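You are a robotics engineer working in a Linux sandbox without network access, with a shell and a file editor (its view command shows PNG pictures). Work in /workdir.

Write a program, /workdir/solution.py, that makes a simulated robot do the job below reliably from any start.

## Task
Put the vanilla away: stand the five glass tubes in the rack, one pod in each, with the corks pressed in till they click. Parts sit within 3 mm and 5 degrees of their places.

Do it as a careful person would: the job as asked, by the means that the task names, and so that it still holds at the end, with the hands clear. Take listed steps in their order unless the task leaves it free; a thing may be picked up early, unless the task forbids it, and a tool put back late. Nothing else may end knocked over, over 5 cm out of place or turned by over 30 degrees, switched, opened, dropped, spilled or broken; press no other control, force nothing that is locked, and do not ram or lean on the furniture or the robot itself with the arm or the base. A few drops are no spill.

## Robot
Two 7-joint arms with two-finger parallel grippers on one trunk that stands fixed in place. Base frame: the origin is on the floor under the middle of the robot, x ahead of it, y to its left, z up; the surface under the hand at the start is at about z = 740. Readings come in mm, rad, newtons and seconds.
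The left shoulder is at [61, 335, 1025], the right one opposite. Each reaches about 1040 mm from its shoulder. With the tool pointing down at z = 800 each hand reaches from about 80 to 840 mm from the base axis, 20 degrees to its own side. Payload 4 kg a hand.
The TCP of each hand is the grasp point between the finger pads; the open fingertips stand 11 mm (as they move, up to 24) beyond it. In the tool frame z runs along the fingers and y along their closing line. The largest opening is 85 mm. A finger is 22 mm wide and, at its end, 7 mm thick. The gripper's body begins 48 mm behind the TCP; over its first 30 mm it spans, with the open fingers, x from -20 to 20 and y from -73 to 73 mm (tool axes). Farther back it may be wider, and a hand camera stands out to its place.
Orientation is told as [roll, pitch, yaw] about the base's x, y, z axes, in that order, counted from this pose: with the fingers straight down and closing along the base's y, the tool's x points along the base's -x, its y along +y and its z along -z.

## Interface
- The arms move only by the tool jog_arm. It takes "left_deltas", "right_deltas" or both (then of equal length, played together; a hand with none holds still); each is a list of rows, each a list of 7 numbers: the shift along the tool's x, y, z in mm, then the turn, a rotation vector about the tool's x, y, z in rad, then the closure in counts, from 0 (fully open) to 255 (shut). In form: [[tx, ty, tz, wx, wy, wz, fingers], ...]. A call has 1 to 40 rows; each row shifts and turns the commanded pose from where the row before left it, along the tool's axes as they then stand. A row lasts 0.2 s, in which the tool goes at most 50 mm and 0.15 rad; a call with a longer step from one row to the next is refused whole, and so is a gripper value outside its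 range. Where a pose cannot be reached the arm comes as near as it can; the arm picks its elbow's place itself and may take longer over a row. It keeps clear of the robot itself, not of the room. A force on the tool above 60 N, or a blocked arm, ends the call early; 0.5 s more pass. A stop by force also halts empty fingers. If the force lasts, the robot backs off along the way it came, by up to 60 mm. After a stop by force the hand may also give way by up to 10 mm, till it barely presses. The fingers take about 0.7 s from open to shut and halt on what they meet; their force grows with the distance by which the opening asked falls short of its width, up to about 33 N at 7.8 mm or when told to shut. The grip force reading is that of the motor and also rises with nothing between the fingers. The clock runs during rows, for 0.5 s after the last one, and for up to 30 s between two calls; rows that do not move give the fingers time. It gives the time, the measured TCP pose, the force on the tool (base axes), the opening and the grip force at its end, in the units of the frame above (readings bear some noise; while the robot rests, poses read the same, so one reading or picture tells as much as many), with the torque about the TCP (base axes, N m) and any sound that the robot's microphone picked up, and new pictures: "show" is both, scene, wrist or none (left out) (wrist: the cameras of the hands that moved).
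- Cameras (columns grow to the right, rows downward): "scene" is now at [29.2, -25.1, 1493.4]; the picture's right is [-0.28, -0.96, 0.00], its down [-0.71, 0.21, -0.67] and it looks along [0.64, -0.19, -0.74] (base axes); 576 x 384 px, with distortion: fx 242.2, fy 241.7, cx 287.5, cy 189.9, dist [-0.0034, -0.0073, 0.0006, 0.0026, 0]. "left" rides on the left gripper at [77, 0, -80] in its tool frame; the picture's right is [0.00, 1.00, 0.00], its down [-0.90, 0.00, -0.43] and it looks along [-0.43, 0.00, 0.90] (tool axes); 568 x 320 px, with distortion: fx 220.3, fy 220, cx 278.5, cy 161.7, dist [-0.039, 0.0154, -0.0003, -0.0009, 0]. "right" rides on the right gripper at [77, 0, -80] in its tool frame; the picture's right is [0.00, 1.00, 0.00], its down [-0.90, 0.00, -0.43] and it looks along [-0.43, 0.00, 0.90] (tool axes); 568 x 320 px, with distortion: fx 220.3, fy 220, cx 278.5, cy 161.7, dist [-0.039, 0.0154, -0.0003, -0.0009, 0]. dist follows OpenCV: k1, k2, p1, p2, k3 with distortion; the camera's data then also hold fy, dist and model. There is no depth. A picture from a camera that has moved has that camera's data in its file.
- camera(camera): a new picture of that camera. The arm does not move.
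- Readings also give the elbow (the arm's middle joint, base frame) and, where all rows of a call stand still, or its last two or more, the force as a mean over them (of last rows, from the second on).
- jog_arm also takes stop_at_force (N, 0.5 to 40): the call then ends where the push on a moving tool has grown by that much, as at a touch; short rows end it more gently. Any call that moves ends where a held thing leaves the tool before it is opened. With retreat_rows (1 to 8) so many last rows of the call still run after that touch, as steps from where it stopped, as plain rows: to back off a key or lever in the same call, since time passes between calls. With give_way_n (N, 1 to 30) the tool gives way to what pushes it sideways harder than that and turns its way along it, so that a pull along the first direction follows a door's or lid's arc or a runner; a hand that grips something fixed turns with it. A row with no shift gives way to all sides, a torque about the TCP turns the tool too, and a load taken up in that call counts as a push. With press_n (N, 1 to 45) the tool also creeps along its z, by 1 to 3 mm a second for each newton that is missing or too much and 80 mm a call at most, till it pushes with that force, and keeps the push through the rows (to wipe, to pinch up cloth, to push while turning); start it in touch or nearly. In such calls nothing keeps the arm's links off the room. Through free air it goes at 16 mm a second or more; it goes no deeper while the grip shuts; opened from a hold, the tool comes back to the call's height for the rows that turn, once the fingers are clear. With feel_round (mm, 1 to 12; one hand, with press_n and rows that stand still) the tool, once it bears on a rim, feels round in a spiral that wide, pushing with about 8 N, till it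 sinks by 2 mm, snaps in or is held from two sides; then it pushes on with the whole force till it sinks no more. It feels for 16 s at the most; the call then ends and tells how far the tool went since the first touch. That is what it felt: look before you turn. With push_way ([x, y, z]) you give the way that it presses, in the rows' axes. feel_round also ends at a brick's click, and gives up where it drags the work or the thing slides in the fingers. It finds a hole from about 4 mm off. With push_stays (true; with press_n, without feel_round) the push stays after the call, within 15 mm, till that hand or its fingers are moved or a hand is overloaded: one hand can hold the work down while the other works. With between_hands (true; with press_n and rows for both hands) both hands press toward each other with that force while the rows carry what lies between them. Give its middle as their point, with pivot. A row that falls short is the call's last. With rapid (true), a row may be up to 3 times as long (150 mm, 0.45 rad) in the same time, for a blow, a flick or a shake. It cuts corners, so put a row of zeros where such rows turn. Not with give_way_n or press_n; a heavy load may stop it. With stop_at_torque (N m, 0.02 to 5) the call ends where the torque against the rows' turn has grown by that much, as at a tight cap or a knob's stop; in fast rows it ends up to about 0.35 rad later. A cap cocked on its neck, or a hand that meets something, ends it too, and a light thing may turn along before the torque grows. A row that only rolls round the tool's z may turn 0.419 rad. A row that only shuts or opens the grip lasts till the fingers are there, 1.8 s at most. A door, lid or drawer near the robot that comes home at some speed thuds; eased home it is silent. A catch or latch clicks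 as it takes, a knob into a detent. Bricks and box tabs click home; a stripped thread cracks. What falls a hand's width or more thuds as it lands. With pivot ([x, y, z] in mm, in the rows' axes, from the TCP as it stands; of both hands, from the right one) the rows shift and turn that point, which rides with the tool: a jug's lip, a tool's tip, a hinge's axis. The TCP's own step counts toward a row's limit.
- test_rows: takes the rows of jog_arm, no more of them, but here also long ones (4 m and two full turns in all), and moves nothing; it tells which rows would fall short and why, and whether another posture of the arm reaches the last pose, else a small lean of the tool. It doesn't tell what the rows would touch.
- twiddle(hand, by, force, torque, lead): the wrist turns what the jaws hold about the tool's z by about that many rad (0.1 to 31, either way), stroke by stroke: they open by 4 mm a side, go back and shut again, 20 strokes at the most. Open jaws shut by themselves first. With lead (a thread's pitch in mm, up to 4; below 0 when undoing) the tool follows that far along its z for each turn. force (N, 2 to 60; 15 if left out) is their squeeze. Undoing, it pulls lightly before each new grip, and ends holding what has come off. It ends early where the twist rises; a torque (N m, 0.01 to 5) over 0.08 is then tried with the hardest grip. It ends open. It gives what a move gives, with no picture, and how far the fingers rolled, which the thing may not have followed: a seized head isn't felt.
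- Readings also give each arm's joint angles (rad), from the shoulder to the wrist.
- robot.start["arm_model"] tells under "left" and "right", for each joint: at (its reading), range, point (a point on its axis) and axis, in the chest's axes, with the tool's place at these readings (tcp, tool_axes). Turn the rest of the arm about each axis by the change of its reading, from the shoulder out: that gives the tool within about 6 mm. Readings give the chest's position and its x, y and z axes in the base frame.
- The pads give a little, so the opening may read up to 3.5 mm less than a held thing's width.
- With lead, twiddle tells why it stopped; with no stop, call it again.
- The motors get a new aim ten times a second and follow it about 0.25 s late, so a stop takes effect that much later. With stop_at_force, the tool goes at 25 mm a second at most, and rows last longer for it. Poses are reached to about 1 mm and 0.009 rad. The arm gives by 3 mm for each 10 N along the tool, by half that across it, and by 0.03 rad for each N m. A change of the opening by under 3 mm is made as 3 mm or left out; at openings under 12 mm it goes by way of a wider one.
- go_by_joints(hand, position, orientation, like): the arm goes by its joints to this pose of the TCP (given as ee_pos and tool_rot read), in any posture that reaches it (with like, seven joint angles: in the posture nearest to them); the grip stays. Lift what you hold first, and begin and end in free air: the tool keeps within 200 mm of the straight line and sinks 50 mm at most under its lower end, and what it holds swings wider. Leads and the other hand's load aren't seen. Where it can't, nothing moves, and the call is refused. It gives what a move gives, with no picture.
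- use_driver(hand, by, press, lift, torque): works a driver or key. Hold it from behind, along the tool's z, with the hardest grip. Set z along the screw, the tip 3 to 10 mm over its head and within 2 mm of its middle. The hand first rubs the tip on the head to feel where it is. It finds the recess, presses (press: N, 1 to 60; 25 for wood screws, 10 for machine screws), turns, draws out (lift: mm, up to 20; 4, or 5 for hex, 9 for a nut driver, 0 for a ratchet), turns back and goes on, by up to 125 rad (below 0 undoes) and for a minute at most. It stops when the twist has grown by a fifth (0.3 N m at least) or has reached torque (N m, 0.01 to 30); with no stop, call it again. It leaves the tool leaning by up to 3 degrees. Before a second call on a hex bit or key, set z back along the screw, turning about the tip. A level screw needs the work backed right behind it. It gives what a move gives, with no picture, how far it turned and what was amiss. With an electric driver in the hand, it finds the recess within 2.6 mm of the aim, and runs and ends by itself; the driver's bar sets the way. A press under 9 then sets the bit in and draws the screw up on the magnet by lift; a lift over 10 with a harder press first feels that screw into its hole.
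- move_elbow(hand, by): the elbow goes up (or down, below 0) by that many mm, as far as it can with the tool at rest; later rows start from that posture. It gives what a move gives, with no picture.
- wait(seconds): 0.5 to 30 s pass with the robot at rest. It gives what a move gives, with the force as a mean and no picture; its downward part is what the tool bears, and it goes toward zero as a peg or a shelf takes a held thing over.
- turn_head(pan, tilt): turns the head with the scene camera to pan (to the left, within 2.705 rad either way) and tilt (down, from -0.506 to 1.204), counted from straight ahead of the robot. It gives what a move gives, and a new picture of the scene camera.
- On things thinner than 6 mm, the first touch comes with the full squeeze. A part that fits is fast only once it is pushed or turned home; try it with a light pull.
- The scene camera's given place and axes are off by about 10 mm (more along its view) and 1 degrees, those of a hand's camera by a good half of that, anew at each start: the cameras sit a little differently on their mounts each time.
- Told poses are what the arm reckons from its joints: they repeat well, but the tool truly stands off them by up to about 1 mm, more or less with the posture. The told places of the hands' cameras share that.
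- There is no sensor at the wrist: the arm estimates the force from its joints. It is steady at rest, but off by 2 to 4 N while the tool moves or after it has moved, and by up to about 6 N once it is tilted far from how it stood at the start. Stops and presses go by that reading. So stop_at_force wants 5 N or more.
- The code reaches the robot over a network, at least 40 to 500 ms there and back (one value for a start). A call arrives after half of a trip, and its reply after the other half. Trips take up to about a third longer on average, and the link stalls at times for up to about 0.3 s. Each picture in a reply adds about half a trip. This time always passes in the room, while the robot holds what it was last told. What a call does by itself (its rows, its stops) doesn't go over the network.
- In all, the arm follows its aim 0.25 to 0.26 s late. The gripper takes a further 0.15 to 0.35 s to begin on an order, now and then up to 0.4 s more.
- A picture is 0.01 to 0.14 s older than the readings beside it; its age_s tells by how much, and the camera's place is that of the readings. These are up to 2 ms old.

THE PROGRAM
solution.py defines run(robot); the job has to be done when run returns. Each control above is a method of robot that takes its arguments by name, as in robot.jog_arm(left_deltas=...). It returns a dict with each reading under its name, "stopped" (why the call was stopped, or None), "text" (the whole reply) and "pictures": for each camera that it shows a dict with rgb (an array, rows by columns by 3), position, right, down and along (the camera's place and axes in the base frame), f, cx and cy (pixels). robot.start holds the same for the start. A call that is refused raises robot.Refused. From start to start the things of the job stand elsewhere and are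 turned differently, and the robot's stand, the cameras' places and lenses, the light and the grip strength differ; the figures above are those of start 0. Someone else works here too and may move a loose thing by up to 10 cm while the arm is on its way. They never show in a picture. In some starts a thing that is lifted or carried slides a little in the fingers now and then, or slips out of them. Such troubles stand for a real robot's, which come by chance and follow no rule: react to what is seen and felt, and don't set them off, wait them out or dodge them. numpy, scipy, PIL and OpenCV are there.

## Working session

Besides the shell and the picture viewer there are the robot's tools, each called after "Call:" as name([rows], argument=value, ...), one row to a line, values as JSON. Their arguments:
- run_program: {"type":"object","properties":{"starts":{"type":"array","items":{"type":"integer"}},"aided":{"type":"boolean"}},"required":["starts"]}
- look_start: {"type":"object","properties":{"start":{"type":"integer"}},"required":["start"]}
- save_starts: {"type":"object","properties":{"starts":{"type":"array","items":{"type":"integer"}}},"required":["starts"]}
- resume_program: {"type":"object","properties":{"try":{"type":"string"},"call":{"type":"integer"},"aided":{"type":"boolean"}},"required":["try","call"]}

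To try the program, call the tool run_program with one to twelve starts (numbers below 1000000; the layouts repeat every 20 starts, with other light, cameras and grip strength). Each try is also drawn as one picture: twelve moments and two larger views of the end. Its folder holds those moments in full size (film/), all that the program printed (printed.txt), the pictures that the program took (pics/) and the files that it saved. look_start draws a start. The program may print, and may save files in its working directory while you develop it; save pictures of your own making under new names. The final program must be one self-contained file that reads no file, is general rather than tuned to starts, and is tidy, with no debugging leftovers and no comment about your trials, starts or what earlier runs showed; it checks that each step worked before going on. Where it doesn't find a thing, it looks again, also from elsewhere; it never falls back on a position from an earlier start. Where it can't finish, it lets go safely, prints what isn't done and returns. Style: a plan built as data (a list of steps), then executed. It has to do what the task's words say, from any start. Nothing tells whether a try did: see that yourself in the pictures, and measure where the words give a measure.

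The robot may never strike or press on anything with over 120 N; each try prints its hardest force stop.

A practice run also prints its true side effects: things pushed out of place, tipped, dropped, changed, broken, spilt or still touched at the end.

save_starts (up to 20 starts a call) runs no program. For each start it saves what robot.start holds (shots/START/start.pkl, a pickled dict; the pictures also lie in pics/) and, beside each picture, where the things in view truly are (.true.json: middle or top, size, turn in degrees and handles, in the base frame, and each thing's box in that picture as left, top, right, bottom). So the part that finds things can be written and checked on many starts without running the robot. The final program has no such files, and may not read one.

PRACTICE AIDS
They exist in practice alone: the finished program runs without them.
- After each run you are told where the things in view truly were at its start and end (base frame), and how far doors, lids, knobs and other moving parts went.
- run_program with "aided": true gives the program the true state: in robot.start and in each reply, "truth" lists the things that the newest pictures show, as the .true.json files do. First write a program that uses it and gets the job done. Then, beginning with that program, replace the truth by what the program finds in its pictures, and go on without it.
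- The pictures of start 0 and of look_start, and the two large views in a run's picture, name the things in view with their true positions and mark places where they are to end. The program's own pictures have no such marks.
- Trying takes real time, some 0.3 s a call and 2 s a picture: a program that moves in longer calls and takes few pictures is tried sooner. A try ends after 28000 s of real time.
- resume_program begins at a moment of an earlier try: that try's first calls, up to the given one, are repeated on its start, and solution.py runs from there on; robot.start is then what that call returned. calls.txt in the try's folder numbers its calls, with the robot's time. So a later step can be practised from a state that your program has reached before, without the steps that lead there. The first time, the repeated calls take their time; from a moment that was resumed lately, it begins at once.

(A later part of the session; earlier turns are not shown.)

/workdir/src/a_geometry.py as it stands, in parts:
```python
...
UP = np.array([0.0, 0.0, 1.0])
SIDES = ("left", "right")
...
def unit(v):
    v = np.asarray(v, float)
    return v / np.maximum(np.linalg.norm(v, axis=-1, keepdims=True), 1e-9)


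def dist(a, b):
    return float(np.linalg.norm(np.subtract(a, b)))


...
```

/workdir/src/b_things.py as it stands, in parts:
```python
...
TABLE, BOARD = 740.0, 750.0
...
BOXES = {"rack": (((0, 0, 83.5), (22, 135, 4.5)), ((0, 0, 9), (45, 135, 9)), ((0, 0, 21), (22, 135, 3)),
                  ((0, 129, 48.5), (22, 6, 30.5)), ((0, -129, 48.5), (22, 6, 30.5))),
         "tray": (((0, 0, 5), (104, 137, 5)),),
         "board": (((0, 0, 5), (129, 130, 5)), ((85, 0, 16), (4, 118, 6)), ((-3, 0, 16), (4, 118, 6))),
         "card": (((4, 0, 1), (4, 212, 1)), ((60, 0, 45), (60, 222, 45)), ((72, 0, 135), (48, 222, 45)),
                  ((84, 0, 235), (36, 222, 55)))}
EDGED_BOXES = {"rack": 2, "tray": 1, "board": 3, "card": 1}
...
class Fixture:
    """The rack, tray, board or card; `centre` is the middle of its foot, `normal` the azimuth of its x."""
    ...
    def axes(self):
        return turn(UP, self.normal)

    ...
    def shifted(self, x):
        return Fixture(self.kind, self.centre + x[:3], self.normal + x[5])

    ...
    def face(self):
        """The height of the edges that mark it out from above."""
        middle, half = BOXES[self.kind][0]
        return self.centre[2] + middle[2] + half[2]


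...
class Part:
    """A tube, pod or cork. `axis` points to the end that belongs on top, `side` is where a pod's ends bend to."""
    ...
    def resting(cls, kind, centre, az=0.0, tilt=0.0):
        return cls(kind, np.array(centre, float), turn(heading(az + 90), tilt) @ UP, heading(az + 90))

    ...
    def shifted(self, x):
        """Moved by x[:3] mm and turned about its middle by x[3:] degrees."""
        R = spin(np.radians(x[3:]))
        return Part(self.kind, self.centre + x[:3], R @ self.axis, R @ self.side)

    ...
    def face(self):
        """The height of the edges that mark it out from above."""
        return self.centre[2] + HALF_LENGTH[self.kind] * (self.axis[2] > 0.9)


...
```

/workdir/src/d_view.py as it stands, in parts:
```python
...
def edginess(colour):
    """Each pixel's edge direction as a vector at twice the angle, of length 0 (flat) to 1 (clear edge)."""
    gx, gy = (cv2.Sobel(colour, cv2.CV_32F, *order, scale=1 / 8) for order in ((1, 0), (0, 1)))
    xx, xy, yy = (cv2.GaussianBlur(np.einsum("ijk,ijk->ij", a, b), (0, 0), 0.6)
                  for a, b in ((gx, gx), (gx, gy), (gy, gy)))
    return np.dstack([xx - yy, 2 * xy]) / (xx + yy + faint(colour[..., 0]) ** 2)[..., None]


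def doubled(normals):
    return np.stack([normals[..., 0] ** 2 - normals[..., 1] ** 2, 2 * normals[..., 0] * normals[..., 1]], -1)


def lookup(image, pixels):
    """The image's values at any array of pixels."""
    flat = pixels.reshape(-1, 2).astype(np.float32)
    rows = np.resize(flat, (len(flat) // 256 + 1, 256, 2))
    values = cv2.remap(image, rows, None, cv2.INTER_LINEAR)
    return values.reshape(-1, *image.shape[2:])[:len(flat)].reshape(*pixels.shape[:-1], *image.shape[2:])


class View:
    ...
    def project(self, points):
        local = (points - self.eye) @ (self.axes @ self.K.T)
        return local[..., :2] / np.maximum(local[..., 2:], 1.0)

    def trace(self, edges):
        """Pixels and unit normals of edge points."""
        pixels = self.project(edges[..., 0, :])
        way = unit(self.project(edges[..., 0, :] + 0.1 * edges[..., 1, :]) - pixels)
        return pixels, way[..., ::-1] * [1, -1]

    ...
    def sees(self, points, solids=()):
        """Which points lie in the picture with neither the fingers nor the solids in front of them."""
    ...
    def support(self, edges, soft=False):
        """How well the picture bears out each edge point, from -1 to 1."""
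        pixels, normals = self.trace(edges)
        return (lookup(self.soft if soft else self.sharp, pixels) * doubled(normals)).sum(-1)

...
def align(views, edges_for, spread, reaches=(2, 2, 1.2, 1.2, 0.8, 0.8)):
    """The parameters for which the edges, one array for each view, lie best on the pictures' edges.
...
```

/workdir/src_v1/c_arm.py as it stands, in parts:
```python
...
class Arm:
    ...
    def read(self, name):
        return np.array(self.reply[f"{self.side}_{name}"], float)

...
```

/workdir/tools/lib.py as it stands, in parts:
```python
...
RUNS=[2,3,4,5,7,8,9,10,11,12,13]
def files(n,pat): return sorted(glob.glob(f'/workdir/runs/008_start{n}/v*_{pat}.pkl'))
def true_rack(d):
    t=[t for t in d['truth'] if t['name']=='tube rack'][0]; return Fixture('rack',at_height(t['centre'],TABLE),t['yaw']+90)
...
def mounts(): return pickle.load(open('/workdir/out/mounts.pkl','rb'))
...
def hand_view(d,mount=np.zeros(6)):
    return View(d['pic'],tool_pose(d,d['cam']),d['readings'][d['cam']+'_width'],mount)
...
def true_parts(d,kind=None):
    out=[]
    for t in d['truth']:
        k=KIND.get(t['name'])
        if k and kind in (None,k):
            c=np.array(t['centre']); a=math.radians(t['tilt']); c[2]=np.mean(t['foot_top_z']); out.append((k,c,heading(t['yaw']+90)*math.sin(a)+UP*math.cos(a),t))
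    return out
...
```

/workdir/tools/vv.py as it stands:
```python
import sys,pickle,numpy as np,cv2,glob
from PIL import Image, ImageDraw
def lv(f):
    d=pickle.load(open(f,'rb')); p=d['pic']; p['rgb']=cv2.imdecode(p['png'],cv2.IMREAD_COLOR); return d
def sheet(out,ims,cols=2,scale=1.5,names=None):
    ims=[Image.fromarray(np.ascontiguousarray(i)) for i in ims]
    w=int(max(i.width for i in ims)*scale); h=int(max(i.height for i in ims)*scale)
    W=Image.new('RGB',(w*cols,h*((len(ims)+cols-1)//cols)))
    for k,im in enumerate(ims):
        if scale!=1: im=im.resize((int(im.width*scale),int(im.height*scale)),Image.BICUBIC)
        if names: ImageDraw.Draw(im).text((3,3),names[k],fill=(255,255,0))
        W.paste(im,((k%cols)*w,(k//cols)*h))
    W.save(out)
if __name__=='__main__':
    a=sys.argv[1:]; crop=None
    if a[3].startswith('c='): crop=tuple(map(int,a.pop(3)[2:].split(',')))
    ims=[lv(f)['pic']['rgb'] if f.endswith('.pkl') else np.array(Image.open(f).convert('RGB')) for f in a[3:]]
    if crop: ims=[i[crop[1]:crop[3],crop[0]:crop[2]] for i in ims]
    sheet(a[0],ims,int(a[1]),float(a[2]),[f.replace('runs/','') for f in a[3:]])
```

View /workdir/out/a.png

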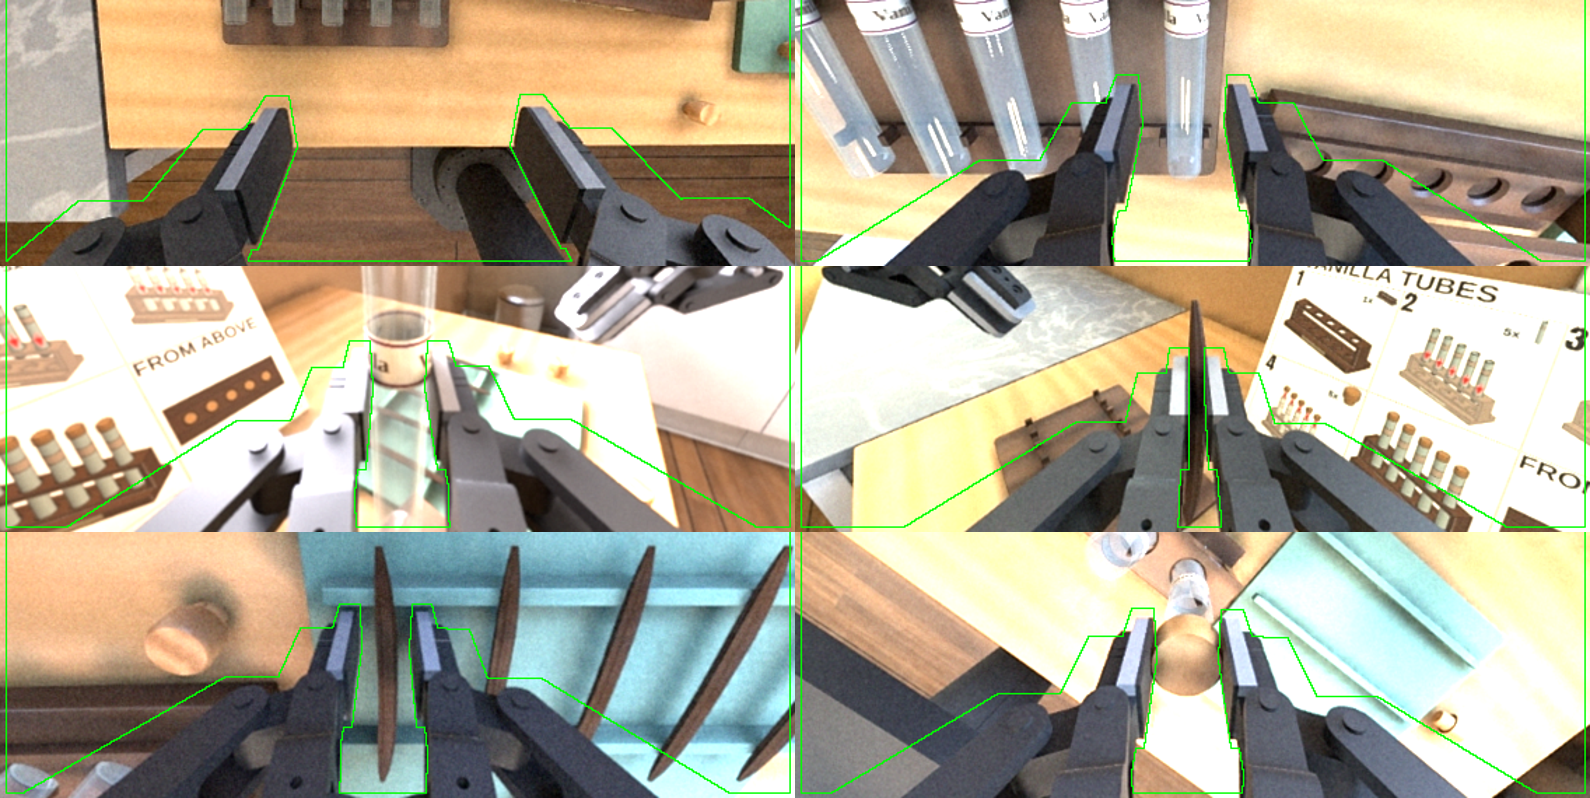

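```bash
cd /workdir; python3 - <<'EOF'
s=open('src/b_things.py').read()
s=s.replace('''((60, 0, 45), (60, 222, 45)), ((72, 0, 135), (48, 222, 45)),
                  ((84, 0, 235), (36, 222, 55)))}''','''((90, 0, 30), (90, 220, 30)), ((110, 0, 90), (70, 220, 30)),
                  ((130, 0, 190), (50, 220, 70)))}''')
open('src/b_things.py','w').write(s)
EOF
cat > src/e_find.py <<'EOF'


# ---------------------------------------------------------------- finding things

MAP_CORNER, MAP_CELLS, MAP_PITCH = np.array([280.0, -760.0]), (360, 760), 2.0


def steepness(eye, points):
    """How much a look from the eye counts for these points: most from straight above and from near."""
    offset = eye - points
    distance = np.linalg.norm(offset, axis=-1)
    return np.maximum(offset[..., 2] / distance - 0.5, 0) ** 2 * 1200 / distance


def edge_map(views, z):
    """The views' edges as they would lie at height z, seen from above."""
    x, y = np.meshgrid(*(MAP_CORNER[i] + MAP_PITCH * np.arange(MAP_CELLS[i]) for i in range(2)))
    cells, total, weights = np.dstack([x, y, np.full_like(x, z)]).astype(np.float32), 0.0, 0.02
    for view in views:
        pixels = view.project(cells).astype(np.float32)
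        colour, free = (cv2.remap(image, pixels, None, cv2.INTER_LINEAR) for image in (view.colour, view.free))
        weight = (cv2.erode(free, np.ones((3, 3))) * steepness(view.eye, cells))[..., None].astype(np.float32)
        total, weights = total + weight * edginess(colour), weights + weight
    return cv2.GaussianBlur(total / weights, (0, 0), 0.6)


def stencil(thing):
    """The edges of the thing's face as a pattern for the edge map."""
    edges = thing.edges(thing.centre + UP * 1e4)
    edges = edges[(np.abs(edges[:, 0, 2] - thing.face()) < 7) & (np.abs(edges[:, 1, 2]) < 0.8)]
    cells = np.round((edges[:, 0, :2] - thing.centre[:2]) / MAP_PITCH).astype(int)
    half = np.abs(cells).max(0)
    pattern = np.zeros((*(2 * half[::-1] + 1), 2), np.float32)
    np.add.at(pattern, tuple((cells + half).T[::-1]), -doubled(unit(edges[:, 1, :2])) / len(edges))
    return pattern


def proposals(views, shapes, count, apart):
    """The places where one of the shapes, each given at the origin, matches the edge map best."""
    maps = {z: edge_map(views, z) for z in {round(shape.face()) for shape in shapes}}
    best, which = np.full(MAP_CELLS[::-1], -1.0), np.zeros(MAP_CELLS[::-1], int)
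    for i, shape in enumerate(shapes):
        field, pattern = maps[round(shape.face())], stencil(shape)
        match = sum(cv2.filter2D(field[..., c], -1, pattern[..., c], borderType=cv2.BORDER_CONSTANT) for c in (0, 1))
        which[match > best], best = i, np.maximum(best, match)
    found = []
    for _ in range(count):
        row, column = np.unravel_index(best.argmax(), best.shape)
        place = MAP_CORNER + MAP_PITCH * np.array([column, row])
        found.append(shapes[which[row, column]].shifted(np.r_[place, 0, 0, 0, 0]))
        found[-1].match = best[row, column]
        cv2.circle(best, (int(column), int(row)), round(apart / MAP_PITCH), -1.0, -1)
    return found


def sightings(thing, views, solids=()):
    """The views that show enough of the thing, each with a mask of the edge points in sight."""
    masks = [view.sees(thing.edges(view.eye)[:, 0], [thing, *solids]) for view in views]
    return [(view, mask) for view, mask in zip(views, masks) if mask.sum() >= 14]


def supports(thing, sights):
    return np.hstack([[]] + [view.support(thing.edges(view.eye)[mask]) for view, mask in sights])


def nudge(thing, sights, offsets):
    """The thing, moved by the offset that brings its edges nearest to those in the pictures."""
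    total = np.zeros(len(offsets))
    for view, mask in sights:
        pixels, normals = view.trace(edges := thing.edges(view.eye)[mask])
        field = lookup(view.soft, view.project(edges[:, 0] + offsets[:, None]))
        total += ((field * doubled(normals)).sum(-1) - 0.12).sum(-1)
    return total.max(), thing.shifted(np.r_[offsets[total.argmax()], 0, 0, 0])


def grid(*axes):
    """Offsets for (direction, reach, step) along each of the axes."""
    offsets = np.zeros((1, 3))
    for way, reach, step in axes:
        offsets = (offsets[:, None] + np.outer(np.arange(-reach, reach + 0.01, step), way)).reshape(-1, 3)
    return offsets


def fit(thing, sights, spread, basis=np.eye(6)):
    """The thing, aligned with the pictures' edges by the shifts and turns in `basis`."""
    def edges_for(x):
        moved = thing.shifted(x @ basis)
        return [moved.edges(view.eye)[mask] for view, mask in sights]

    return thing.shifted(align([view for view, _ in sights], edges_for, spread) @ basis) if sights else thing
EOF
cat > /tmp/f1.py <<'EOF'
exec(open('/workdir/tools/lib.py').read())
M=mounts(); ims=[]
O=np.array([0,0,TABLE])
SH={'tray':[Fixture('tray',O,a) for a in np.arange(-24,25,2)],'board':[Fixture('board',O,a) for a in np.arange(-24,25,2)],'card':[Fixture('card',O,a) for a in np.arange(-20,21,1)],
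'rack':[Fixture('rack',O+UP*z,a) for a in np.arange(-30,31,2) for z in (-10,0,10)],
'tube':[Part.resting('tube',(0,0,z),a,90) for a in range(0,180,3) for z in (766.5,752)],
'pod':[Part.resting('pod',(0,0,z),a,90) for a in range(0,360,4) for z in (764.5,747)],
'cork':[Part.resting('cork',(0,0,z),0,0) for z in (753.5,763.5)]+[Part.resting('cork',(0,0,756),a,80) for a in range(0,360,20)]}
for n in RUNS:
    V=[hand_view(lv(f),M[n,s]) for s in SIDES for f in files(n,'survey_'+s)+files(n,'calib_'+s)[:1]]
    D=lv(files(n,'survey_scene')[0])
    for kind in sys.argv[1:]:
        t=time.time()
        if kind in BOXES:
            VV=V if kind!='rack' else [hand_view(lv(f)) for s in SIDES for f in files(n,'survey_'+s)]
            P=proposals(VV,SH[kind],2,30); print(n,kind,[(p.centre,p.normal,round(p.match,2)) for p in P],true_rack(D).centre,true_rack(D).normal,'%.1fs'%(time.time()-t))
        else:
            T=true_parts(D,kind); P=proposals(V,SH[kind],12,{'cork':20,'pod':30,'tube':35}[kind])
            print(n,kind,len(T),' '.join('%.2f:%.0f'%(p.match,min(dist(p.centre[:2],t[1][:2]) for t in T)) for p in P),'%.1fs'%(time.time()-t))
    if n in (4,5):
        m=edge_map(V,767); a=np.arctan2(m[...,1],m[...,0]); ims.append(cv2.cvtColor(np.dstack([(a/np.pi+1)*90,np.full_like(a,200),np.linalg.norm(m,axis=-1)*255]).astype(np.uint8),cv2.COLOR_HSV2RGB).transpose(1,0,2)[::-1,::-1])
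sheet('out/a.png',ims,1,2)
EOF
python3 /tmp/f1.py rack tray board card tube pod cork | sort -s -k2,2
```

```text
2 board [(array([ 622., -258.,  740.]), np.float64(0.0), np.float64(0.59)), (array([ 622., -226.,  740.]), np.float64(0.0), np.float64(0.38))] [623.  47. 740.] -9.0 0.8s
3 board [(array([ 640., -338.,  740.]), np.float64(4.0), np.float64(0.56)), (array([556., -62., 740.]), np.float64(-4.0), np.float64(0.36))] [594. -46. 740.] -4.0 0.9s
4 board [(array([ 630., -246.,  740.]), np.float64(-10.0), np.float64(0.62)), (array([ 636., -210.,  740.]), np.float64(-10.0), np.float64(0.4))] [612.  72. 740.] -6.0 1.0s
5 board [(array([ 656., -246.,  740.]), np.float64(0.0), np.float64(0.56)), (array([ 656., -214.,  740.]), np.float64(0.0), np.float64(0.38))] [648.  60. 740.] 0.0 0.8s
7 board [(array([ 558., -246.,  740.]), np.float64(0.0), np.float64(0.61)), (array([ 556., -216.,  740.]), np.float64(0.0), np.float64(0.36))] [550.  49. 740.] -14.0 0.7s
8 board [(array([ 584., -350.,  740.]), np.float64(-4.0), np.float64(0.54)), (array([534., -88., 740.]), np.float64(-2.0), np.float64(0.33))] [601. -38. 740.] -5.0 0.8s
9 board [(array([ 608., -296.,  740.]), np.float64(0.0), np.float64(0.57)), (array([ 608., -264.,  740.]), np.float64(0.0), np.float64(0.38))] [606.   5. 740.] 1.0 0.8s
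10 board [(array([ 562., -342.,  740.]), np.float64(0.0), np.float64(0.55)), (array([482., -76., 740.]), np.float64(0.0), np.float64(0.37))] [540. -54. 740.] 1.0 1.1s
11 board [(array([ 590., -290.,  740.]), np.float64(2.0), np.float64(0.57)), (array([ 590., -258.,  740.]), np.float64(2.0), np.float64(0.36))] [565.   2. 740.] 0.0 0.9s
12 board [(array([ 586., -358.,  740.]), np.float64(14.0), np.float64(0.58)), (array([482., -26., 740.]), np.float64(0.0), np.float64(0.37))] [540. -37. 740.] -3.0 1.0s
13 board [(array([ 608., -296.,  740.]), np.float64(0.0), np.float64(0.57)), (array([562., -36., 740.]), np.float64(0.0), np.float64(0.36))] [598.  10. 740.] 0.0 0.9s
2 card [(array([ 396., -154.,  740.]), np.float64(0.0), np.float64(0.78)), (array([ 396., -210.,  740.]), np.float64(0.0), np.float64(0.78))] [623.  47. 740.] -9.0 1.1s
3 card [(array([396., 214., 740.]), np.float64(0.0), np.float64(0.83)), (array([396., 162., 740.]), np.float64(0.0), np.float64(0.83))] [594. -46. 740.] -4.0 1.2s
4 card [(array([ 396., -144.,  740.]), np.float64(0.0), np.float64(0.77)), (array([ 396., -110.,  740.]), np.float64(0.0), np.float64(0.76))] [612.  72. 740.] -6.0 1.2s
5 card [(array([ 446., -218.,  740.]), np.float64(0.0), np.float64(0.8)), (array([ 446., -152.,  740.]), np.float64(0.0), np.float64(0.8))] [648.  60. 740.] 0.0 1.1s
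7 card [(array([ 346., -236.,  740.]), np.float64(0.0), np.float64(0.83)), (array([ 346., -158.,  740.]), np.float64(0.0), np.float64(0.82))] [550.  49. 740.] -14.0 1.1s
8 card [(array([398., 216., 740.]), np.float64(0.0), np.float64(0.76)), (array([398., 184., 740.]), np.float64(0.0), np.float64(0.75))] [601. -38. 740.] -5.0 1.1s
9 card [(array([396., -30., 740.]), np.float64(0.0), np.float64(0.79)), (array([396., 160., 740.]), np.float64(0.0), np.float64(0.79))] [606.   5. 740.] 1.0 1.2s
10 card [(array([ 346., -218.,  740.]), np.float64(0.0), np.float64(0.78)), (array([346., 238., 740.]), np.float64(0.0), np.float64(0.78))] [540. -54. 740.] 1.0 1.3s
11 card [(array([346., 186., 740.]), np.float64(0.0), np.float64(0.78)), (array([346., 218., 740.]), np.float64(0.0), np.float64(0.77))] [565.   2. 740.] 0.0 1.2s
12 card [(array([ 348., -204.,  740.]), np.float64(0.0), np.float64(0.78)), (array([ 348., -172.,  740.]), np.float64(0.0), np.float64(0.77))] [540. -37. 740.] -3.0 1.5s
13 card [(array([396., 190., 740.]), np.float64(0.0), np.float64(0.77)), (array([396., 154., 740.]), np.float64(0.0), np.float64(0.76))] [598.  10. 740.] 0.0 1.8s
2 cork 5 0.79:1 0.65:508 0.63:0 0.60:452 0.54:228 0.54:516 0.54:144 0.53:198 0.52:394 0.50:457 0.49:482 0.49:296 0.9s
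3 cork 5 0.73:449 0.70:509 0.66:395 0.64:507 0.61:451 0.59:393 0.59:338 0.57:282 0.54:1 0.54:122 0.53:99 0.53:112 0.9s
4 cork 5 0.86:1 0.64:526 0.62:474 0.57:2 0.57:424 0.53:378 0.53:173 0.52:129 0.52:53 0.52:426 0.52:510 0.52:481 0.8s
5 cork 5 0.83:2 0.71:0 0.64:604 0.62:1 0.61:549 0.54:64 0.54:54 0.54:62 0.53:591 0.53:88 0.52:389 0.51:131 0.8s
7 cork 5 0.66:489 0.61:436 0.58:135 0.58:479 0.57:128 0.57:275 0.56:418 0.55:455 0.55:385 0.55:90 0.54:369 0.54:389 0.8s
8 cork 5 0.63:494 0.58:0 0.58:445 0.57:6 0.56:175 0.54:440 0.52:198 0.52:470 0.52:400 0.51:385 0.50:107 0.50:420 0.8s
9 cork 5 0.69:5 0.65:552 0.63:1 0.61:608 0.59:497 0.55:3 0.54:62 0.54:70 0.53:80 0.53:164 0.53:597 0.53:485 0.9s
10 cork 5 0.82:2 0.61:557 0.59:501 0.58:444 0.56:388 0.53:204 0.53:1 0.53:235 0.52:51 0.52:0 0.52:140 0.50:490 1.0s
11 cork 5 0.67:454 0.61:396 0.58:0 0.57:232 0.56:450 0.55:45 0.54:429 0.54:94 0.54:92 0.54:118 0.53:341 0.53:1 0.9s
12 cork 5 0.80:2 0.70:2 0.65:488 0.64:432 0.61:135 0.54:375 0.53:175 0.52:525 0.52:2 0.51:1 0.51:205 0.50:538 1.1s
13 cork 5 0.84:1 0.65:527 0.62:469 0.58:123 0.57:520 0.57:412 0.56:406 0.55:351 0.55:122 0.54:97 0.52:358 0.52:464 0.9s
2 pod 5 0.79:171 0.77:44 0.77:1 0.77:1 0.76:1 0.75:175 0.75:1 0.75:176 0.74:1 0.74:175 0.73:41 0.72:822 4.8s
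3 pod 5 0.78:808 0.77:788 0.77:795 0.77:798 0.77:801 0.77:785 0.76:643 0.76:3 0.76:2 0.76:784 0.75:646 0.75:13 5.0s
4 pod 5 0.80:170 0.78:171 0.78:170 0.77:169 0.72:821 0.70:802 0.70:807 0.70:799 0.70:815 0.70:12 0.70:672 0.69:241 4.6s
5 pod 5 0.76:174 0.75:651 0.74:175 0.73:525 0.73:456 0.73:807 0.72:174 0.72:567 0.72:105 0.72:192 0.72:621 0.71:260 4.8s
7 pod 5 0.79:41 0.79:168 0.78:169 0.77:174 0.77:174 0.76:249 0.74:0 0.74:246 0.74:202 0.74:246 0.74:223 0.73:371 5.1s
8 pod 5 0.80:666 0.80:814 0.79:660 0.78:807 0.78:805 0.78:808 0.78:819 0.78:804 0.77:178 0.77:816 0.74:169 0.74:175 4.8s
9 pod 5 0.76:809 0.76:0 0.75:0 0.75:0 0.75:794 0.74:0 0.74:806 0.74:802 0.74:812 0.74:790 0.74:0 0.73:806 5.2s
10 pod 5 0.79:802 0.78:649 0.78:805 0.77:795 0.77:797 0.77:796 0.77:791 0.76:654 0.76:792 0.76:1 0.74:44 0.74:675 5.6s
11 pod 5 0.78:168 0.77:168 0.76:805 0.76:168 0.76:167 0.75:787 0.75:789 0.74:793 0.74:799 0.74:1 0.74:1 0.74:789 5.4s
12 pod 5 0.79:813 0.78:806 0.78:800 0.78:670 0.77:802 0.77:817 0.77:801 0.76:816 0.76:44 0.75:105 0.75:49 0.75:659 5.3s
13 pod 5 0.81:0 0.80:0 0.79:0 0.79:0 0.78:0 0.77:810 0.75:794 0.75:800 0.74:792 0.74:818 0.74:806 0.74:795 5.9s
2 rack [(array([622.,  42., 740.]), np.float64(-8.0), np.float64(0.64)), (array([630.,  90., 740.]), np.float64(-10.0), np.float64(0.53))] [623.  47. 740.] -9.0 2.6s
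3 rack [(array([588., -38., 740.]), np.float64(-4.0), np.float64(0.67)), (array([592.,  12., 740.]), np.float64(-6.0), np.float64(0.59))] [594. -46. 740.] -4.0 2.7s
4 rack [(array([610.,  74., 730.]), np.float64(-4.0), np.float64(0.67)), (array([606.,  26., 730.]), np.float64(-6.0), np.float64(0.55))] [612.  72. 740.] -6.0 3.0s
5 rack [(array([652.,  60., 740.]), np.float64(0.0), np.float64(0.72)), (array([652., 108., 740.]), np.float64(0.0), np.float64(0.6))] [648.  60. 740.] 0.0 2.6s
7 rack [(array([552.,  46., 740.]), np.float64(-16.0), np.float64(0.67)), (array([566.,  94., 740.]), np.float64(-16.0), np.float64(0.55))] [550.  49. 740.] -14.0 2.6s
8 rack [(array([598., -40., 740.]), np.float64(-6.0), np.float64(0.54)), (array([602.,   0., 750.]), np.float64(-6.0), np.float64(0.49))] [601. -38. 740.] -5.0 2.7s
9 rack [(array([602.,   0., 730.]), np.float64(0.0), np.float64(0.61)), (array([604.,  50., 730.]), np.float64(-2.0), np.float64(0.52))] [606.   5. 740.] 1.0 2.8s
10 rack [(array([542., -60., 750.]), np.float64(2.0), np.float64(0.55)), (array([542., -10., 740.]), np.float64(2.0), np.float64(0.47))] [540. -54. 740.] 1.0 2.9s
11 rack [(array([566.,   4., 740.]), np.float64(0.0), np.float64(0.76)), (array([566.,  52., 740.]), np.float64(0.0), np.float64(0.58))] [565.   2. 740.] 0.0 3.1s
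12 rack [(array([542., -46., 750.]), np.float64(0.0), np.float64(0.54)), (array([544.,   2., 750.]), np.float64(0.0), np.float64(0.46))] [540. -37. 740.] -3.0 3.2s
13 rack [(array([592.,  18., 740.]), np.float64(0.0), np.float64(0.67)), (array([592.,  68., 740.]), np.float64(0.0), np.float64(0.55))] [598.  10. 740.] 0.0 3.4s
2 tray [(array([636., 360., 740.]), np.float64(-2.0), np.float64(0.79)), (array([634., 330., 740.]), np.float64(-2.0), np.float64(0.55))] [623.  47. 740.] -9.0 0.7s
3 tray [(array([610., 264., 740.]), np.float64(6.0), np.float64(0.82)), (array([614., 232., 740.]), np.float64(6.0), np.float64(0.57))] [594. -46. 740.] -4.0 0.7s
4 tray [(array([608., 370., 740.]), np.float64(0.0), np.float64(0.73)), (array([606., 340., 740.]), np.float64(0.0), np.float64(0.53))] [612.  72. 740.] -6.0 0.8s
5 tray [(array([684., 370., 740.]), np.float64(10.0), np.float64(0.7)), (array([ 630., -238.,  740.]), np.float64(0.0), np.float64(0.53))] [648.  60. 740.] 0.0 0.8s
7 tray [(array([562., 360., 740.]), np.float64(-4.0), np.float64(0.8)), (array([ 536., -242.,  740.]), np.float64(0.0), np.float64(0.61))] [550.  49. 740.] -14.0 0.7s
8 tray [(array([596., 270., 740.]), np.float64(2.0), np.float64(0.78)), (array([598., 238., 740.]), np.float64(2.0), np.float64(0.57))] [601. -38. 740.] -5.0 0.7s
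9 tray [(array([644., 324., 740.]), np.float64(-4.0), np.float64(0.83)), (array([640., 292., 740.]), np.float64(-4.0), np.float64(0.57))] [606.   5. 740.] 1.0 0.8s
10 tray [(array([580., 270., 740.]), np.float64(8.0), np.float64(0.79)), (array([586., 236., 740.]), np.float64(10.0), np.float64(0.56))] [540. -54. 740.] 1.0 0.8s
11 tray [(array([568., 324., 740.]), np.float64(-4.0), np.float64(0.83)), (array([564., 292., 740.]), np.float64(-4.0), np.float64(0.57))] [565.   2. 740.] 0.0 0.9s
12 tray [(array([594., 278., 740.]), np.float64(-12.0), np.float64(0.85)), (array([588., 246., 740.]), np.float64(-12.0), np.float64(0.58))] [540. -37. 740.] -3.0 0.9s
13 tray [(array([642., 312., 740.]), np.float64(6.0), np.float64(0.78)), (array([644., 282., 740.]), np.float64(6.0), np.float64(0.55))] [598.  10. 740.] 0.0 0.9s
2 tube 5 0.80:2 0.76:1 0.73:2 0.73:265 0.72:0 0.72:1 0.70:872 0.68:618 0.64:219 0.64:910 0.63:185 0.60:618 3.3s
3 tube 5 0.82:1 0.81:260 0.73:214 0.73:1 0.73:609 0.71:178 0.68:1 0.67:143 0.66:2 0.65:602 0.63:2 0.62:262 3.4s
4 tube 5 0.83:0 0.81:2 0.80:0 0.80:0 0.78:2 0.72:248 0.71:622 0.67:887 0.67:38 0.65:614 0.63:37 0.63:205 3.3s
5 tube 5 0.85:1 0.83:1 0.82:2 0.82:1 0.81:2 0.73:258 0.69:287 0.69:34 0.66:198 0.65:617 0.65:267 0.63:36 3.2s
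7 tube 5 0.79:266 0.77:3 0.77:3 0.74:4 0.74:3 0.73:4 0.70:226 0.68:192 0.68:886 0.66:609 0.62:923 0.62:159 3.5s
8 tube 5 0.85:2 0.83:1 0.78:1 0.76:1 0.74:630 0.74:1 0.72:197 0.71:259 0.64:627 0.62:218 0.61:34 0.61:180 3.4s
9 tube 5 0.84:5 0.81:6 0.79:6 0.78:264 0.76:5 0.73:4 0.73:224 0.73:162 0.71:624 0.67:273 0.65:621 0.65:33 3.6s
10 tube 5 0.85:1 0.85:0 0.82:270 0.81:1 0.79:0 0.79:1 0.74:232 0.73:190 0.73:617 0.69:152 0.65:609 0.62:37 3.8s
11 tube 5 0.82:5 0.80:5 0.78:270 0.77:5 0.72:209 0.72:169 0.71:5 0.69:616 0.68:5 0.68:269 0.63:213 0.62:31 3.7s
12 tube 5 0.85:5 0.84:6 0.82:5 0.78:5 0.77:265 0.74:4 0.72:636 0.68:221 0.66:185 0.65:641 0.65:265 0.63:149 4.3s
13 tube 5 0.80:2 0.79:1 0.77:251 0.75:0 0.74:187 0.73:1 0.73:608 0.72:0 0.72:139 0.69:264 0.66:611 0.66:217 3.9s
```

View /workdir/out/a.png

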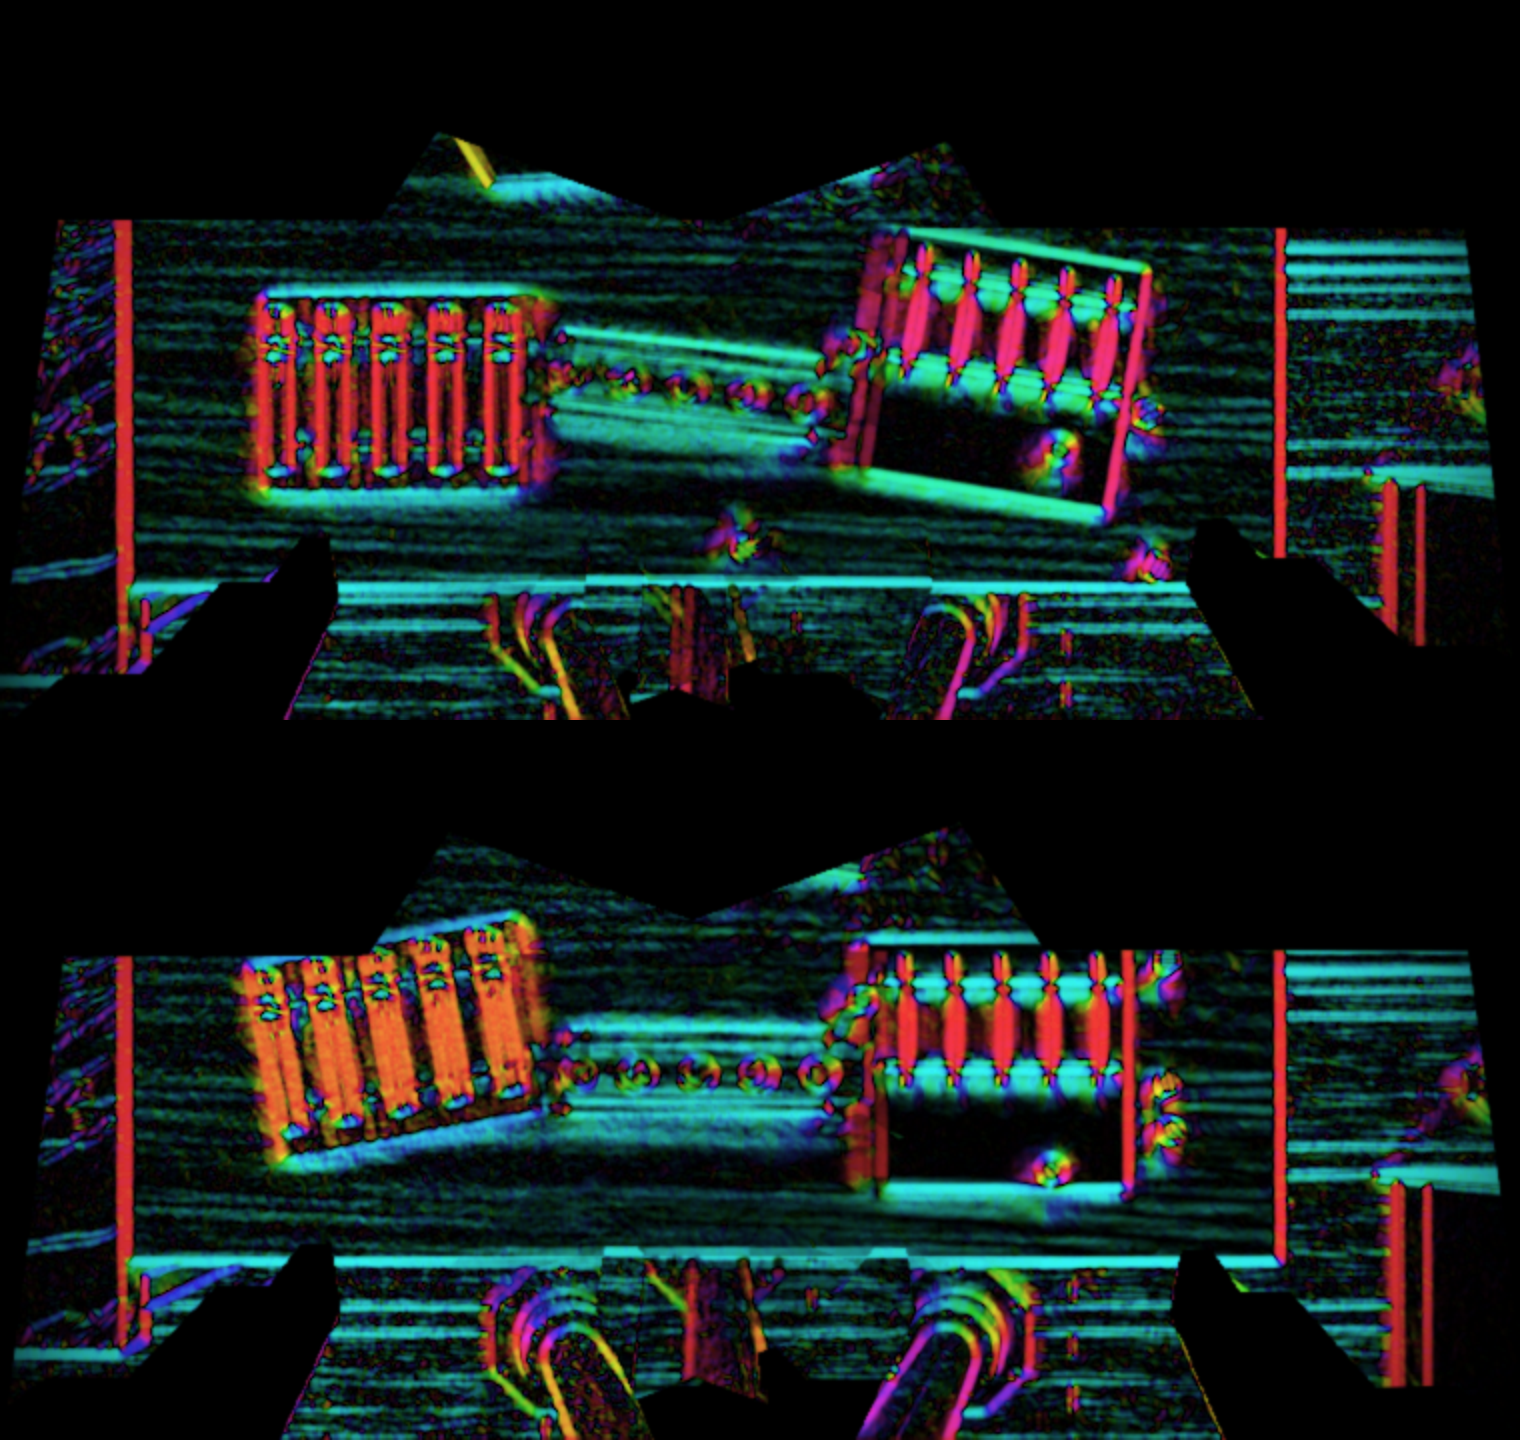

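```bash
cd /workdir; cat > /tmp/f2.py <<'EOF'
exec(open('/workdir/tools/lib.py').read())
M=mounts(); ims=[]
def cmap(views,z):
    x, y = np.meshgrid(*(MAP_CORNER[i] + MAP_PITCH * np.arange(MAP_CELLS[i]) for i in range(2)))
    cells=np.dstack([x, y, np.full_like(x, z)]).astype(np.float32); tot=0; W=1e-4
    for v in views:
        px=v.project(cells).astype(np.float32); L=np.log(cv2.remap(v.rgb,px,None,cv2.INTER_LINEAR).clip(0)+6); w=cv2.remap(v.free,px,None,cv2.INTER_LINEAR)*steepness(v.eye,cells)
        s=L[w>.02]; s=s[(s[:,0]-s[:,2]>.25)]; s=s[s.sum(1)>np.percentile(s.sum(1),55)]; ref=np.median(s,0)
        tot=tot+(L-ref)*w[...,None]; W=W+w
    return tot/W[...,None]
def show(a): return np.clip(a,0,255).astype(np.uint8).transpose(1,0,2)[::-1,::-1][60:,60:-40]
for n in (3,5,7,8,11,13):
    V=[hand_view(lv(f),M[n,s]) for s in SIDES for f in files(n,'survey_'+s)+files(n,'calib_'+s)[:1]]
    L=cmap(V,767); l=L.mean(-1); 
    ims.append(show(np.exp(L)*[190,150,110])); 
    B=cv2.GaussianBlur(L,(0,0),1.5)
    ims.append(show(np.dstack([128+900*(B[...,0]-B[...,1]),128+300*B.mean(-1),128+900*(B[...,2]-B[...,1])])))
sheet('out/a.png',ims,2,1.3)
EOF
python3 /tmp/f2.py
```

```text
(no output)
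```

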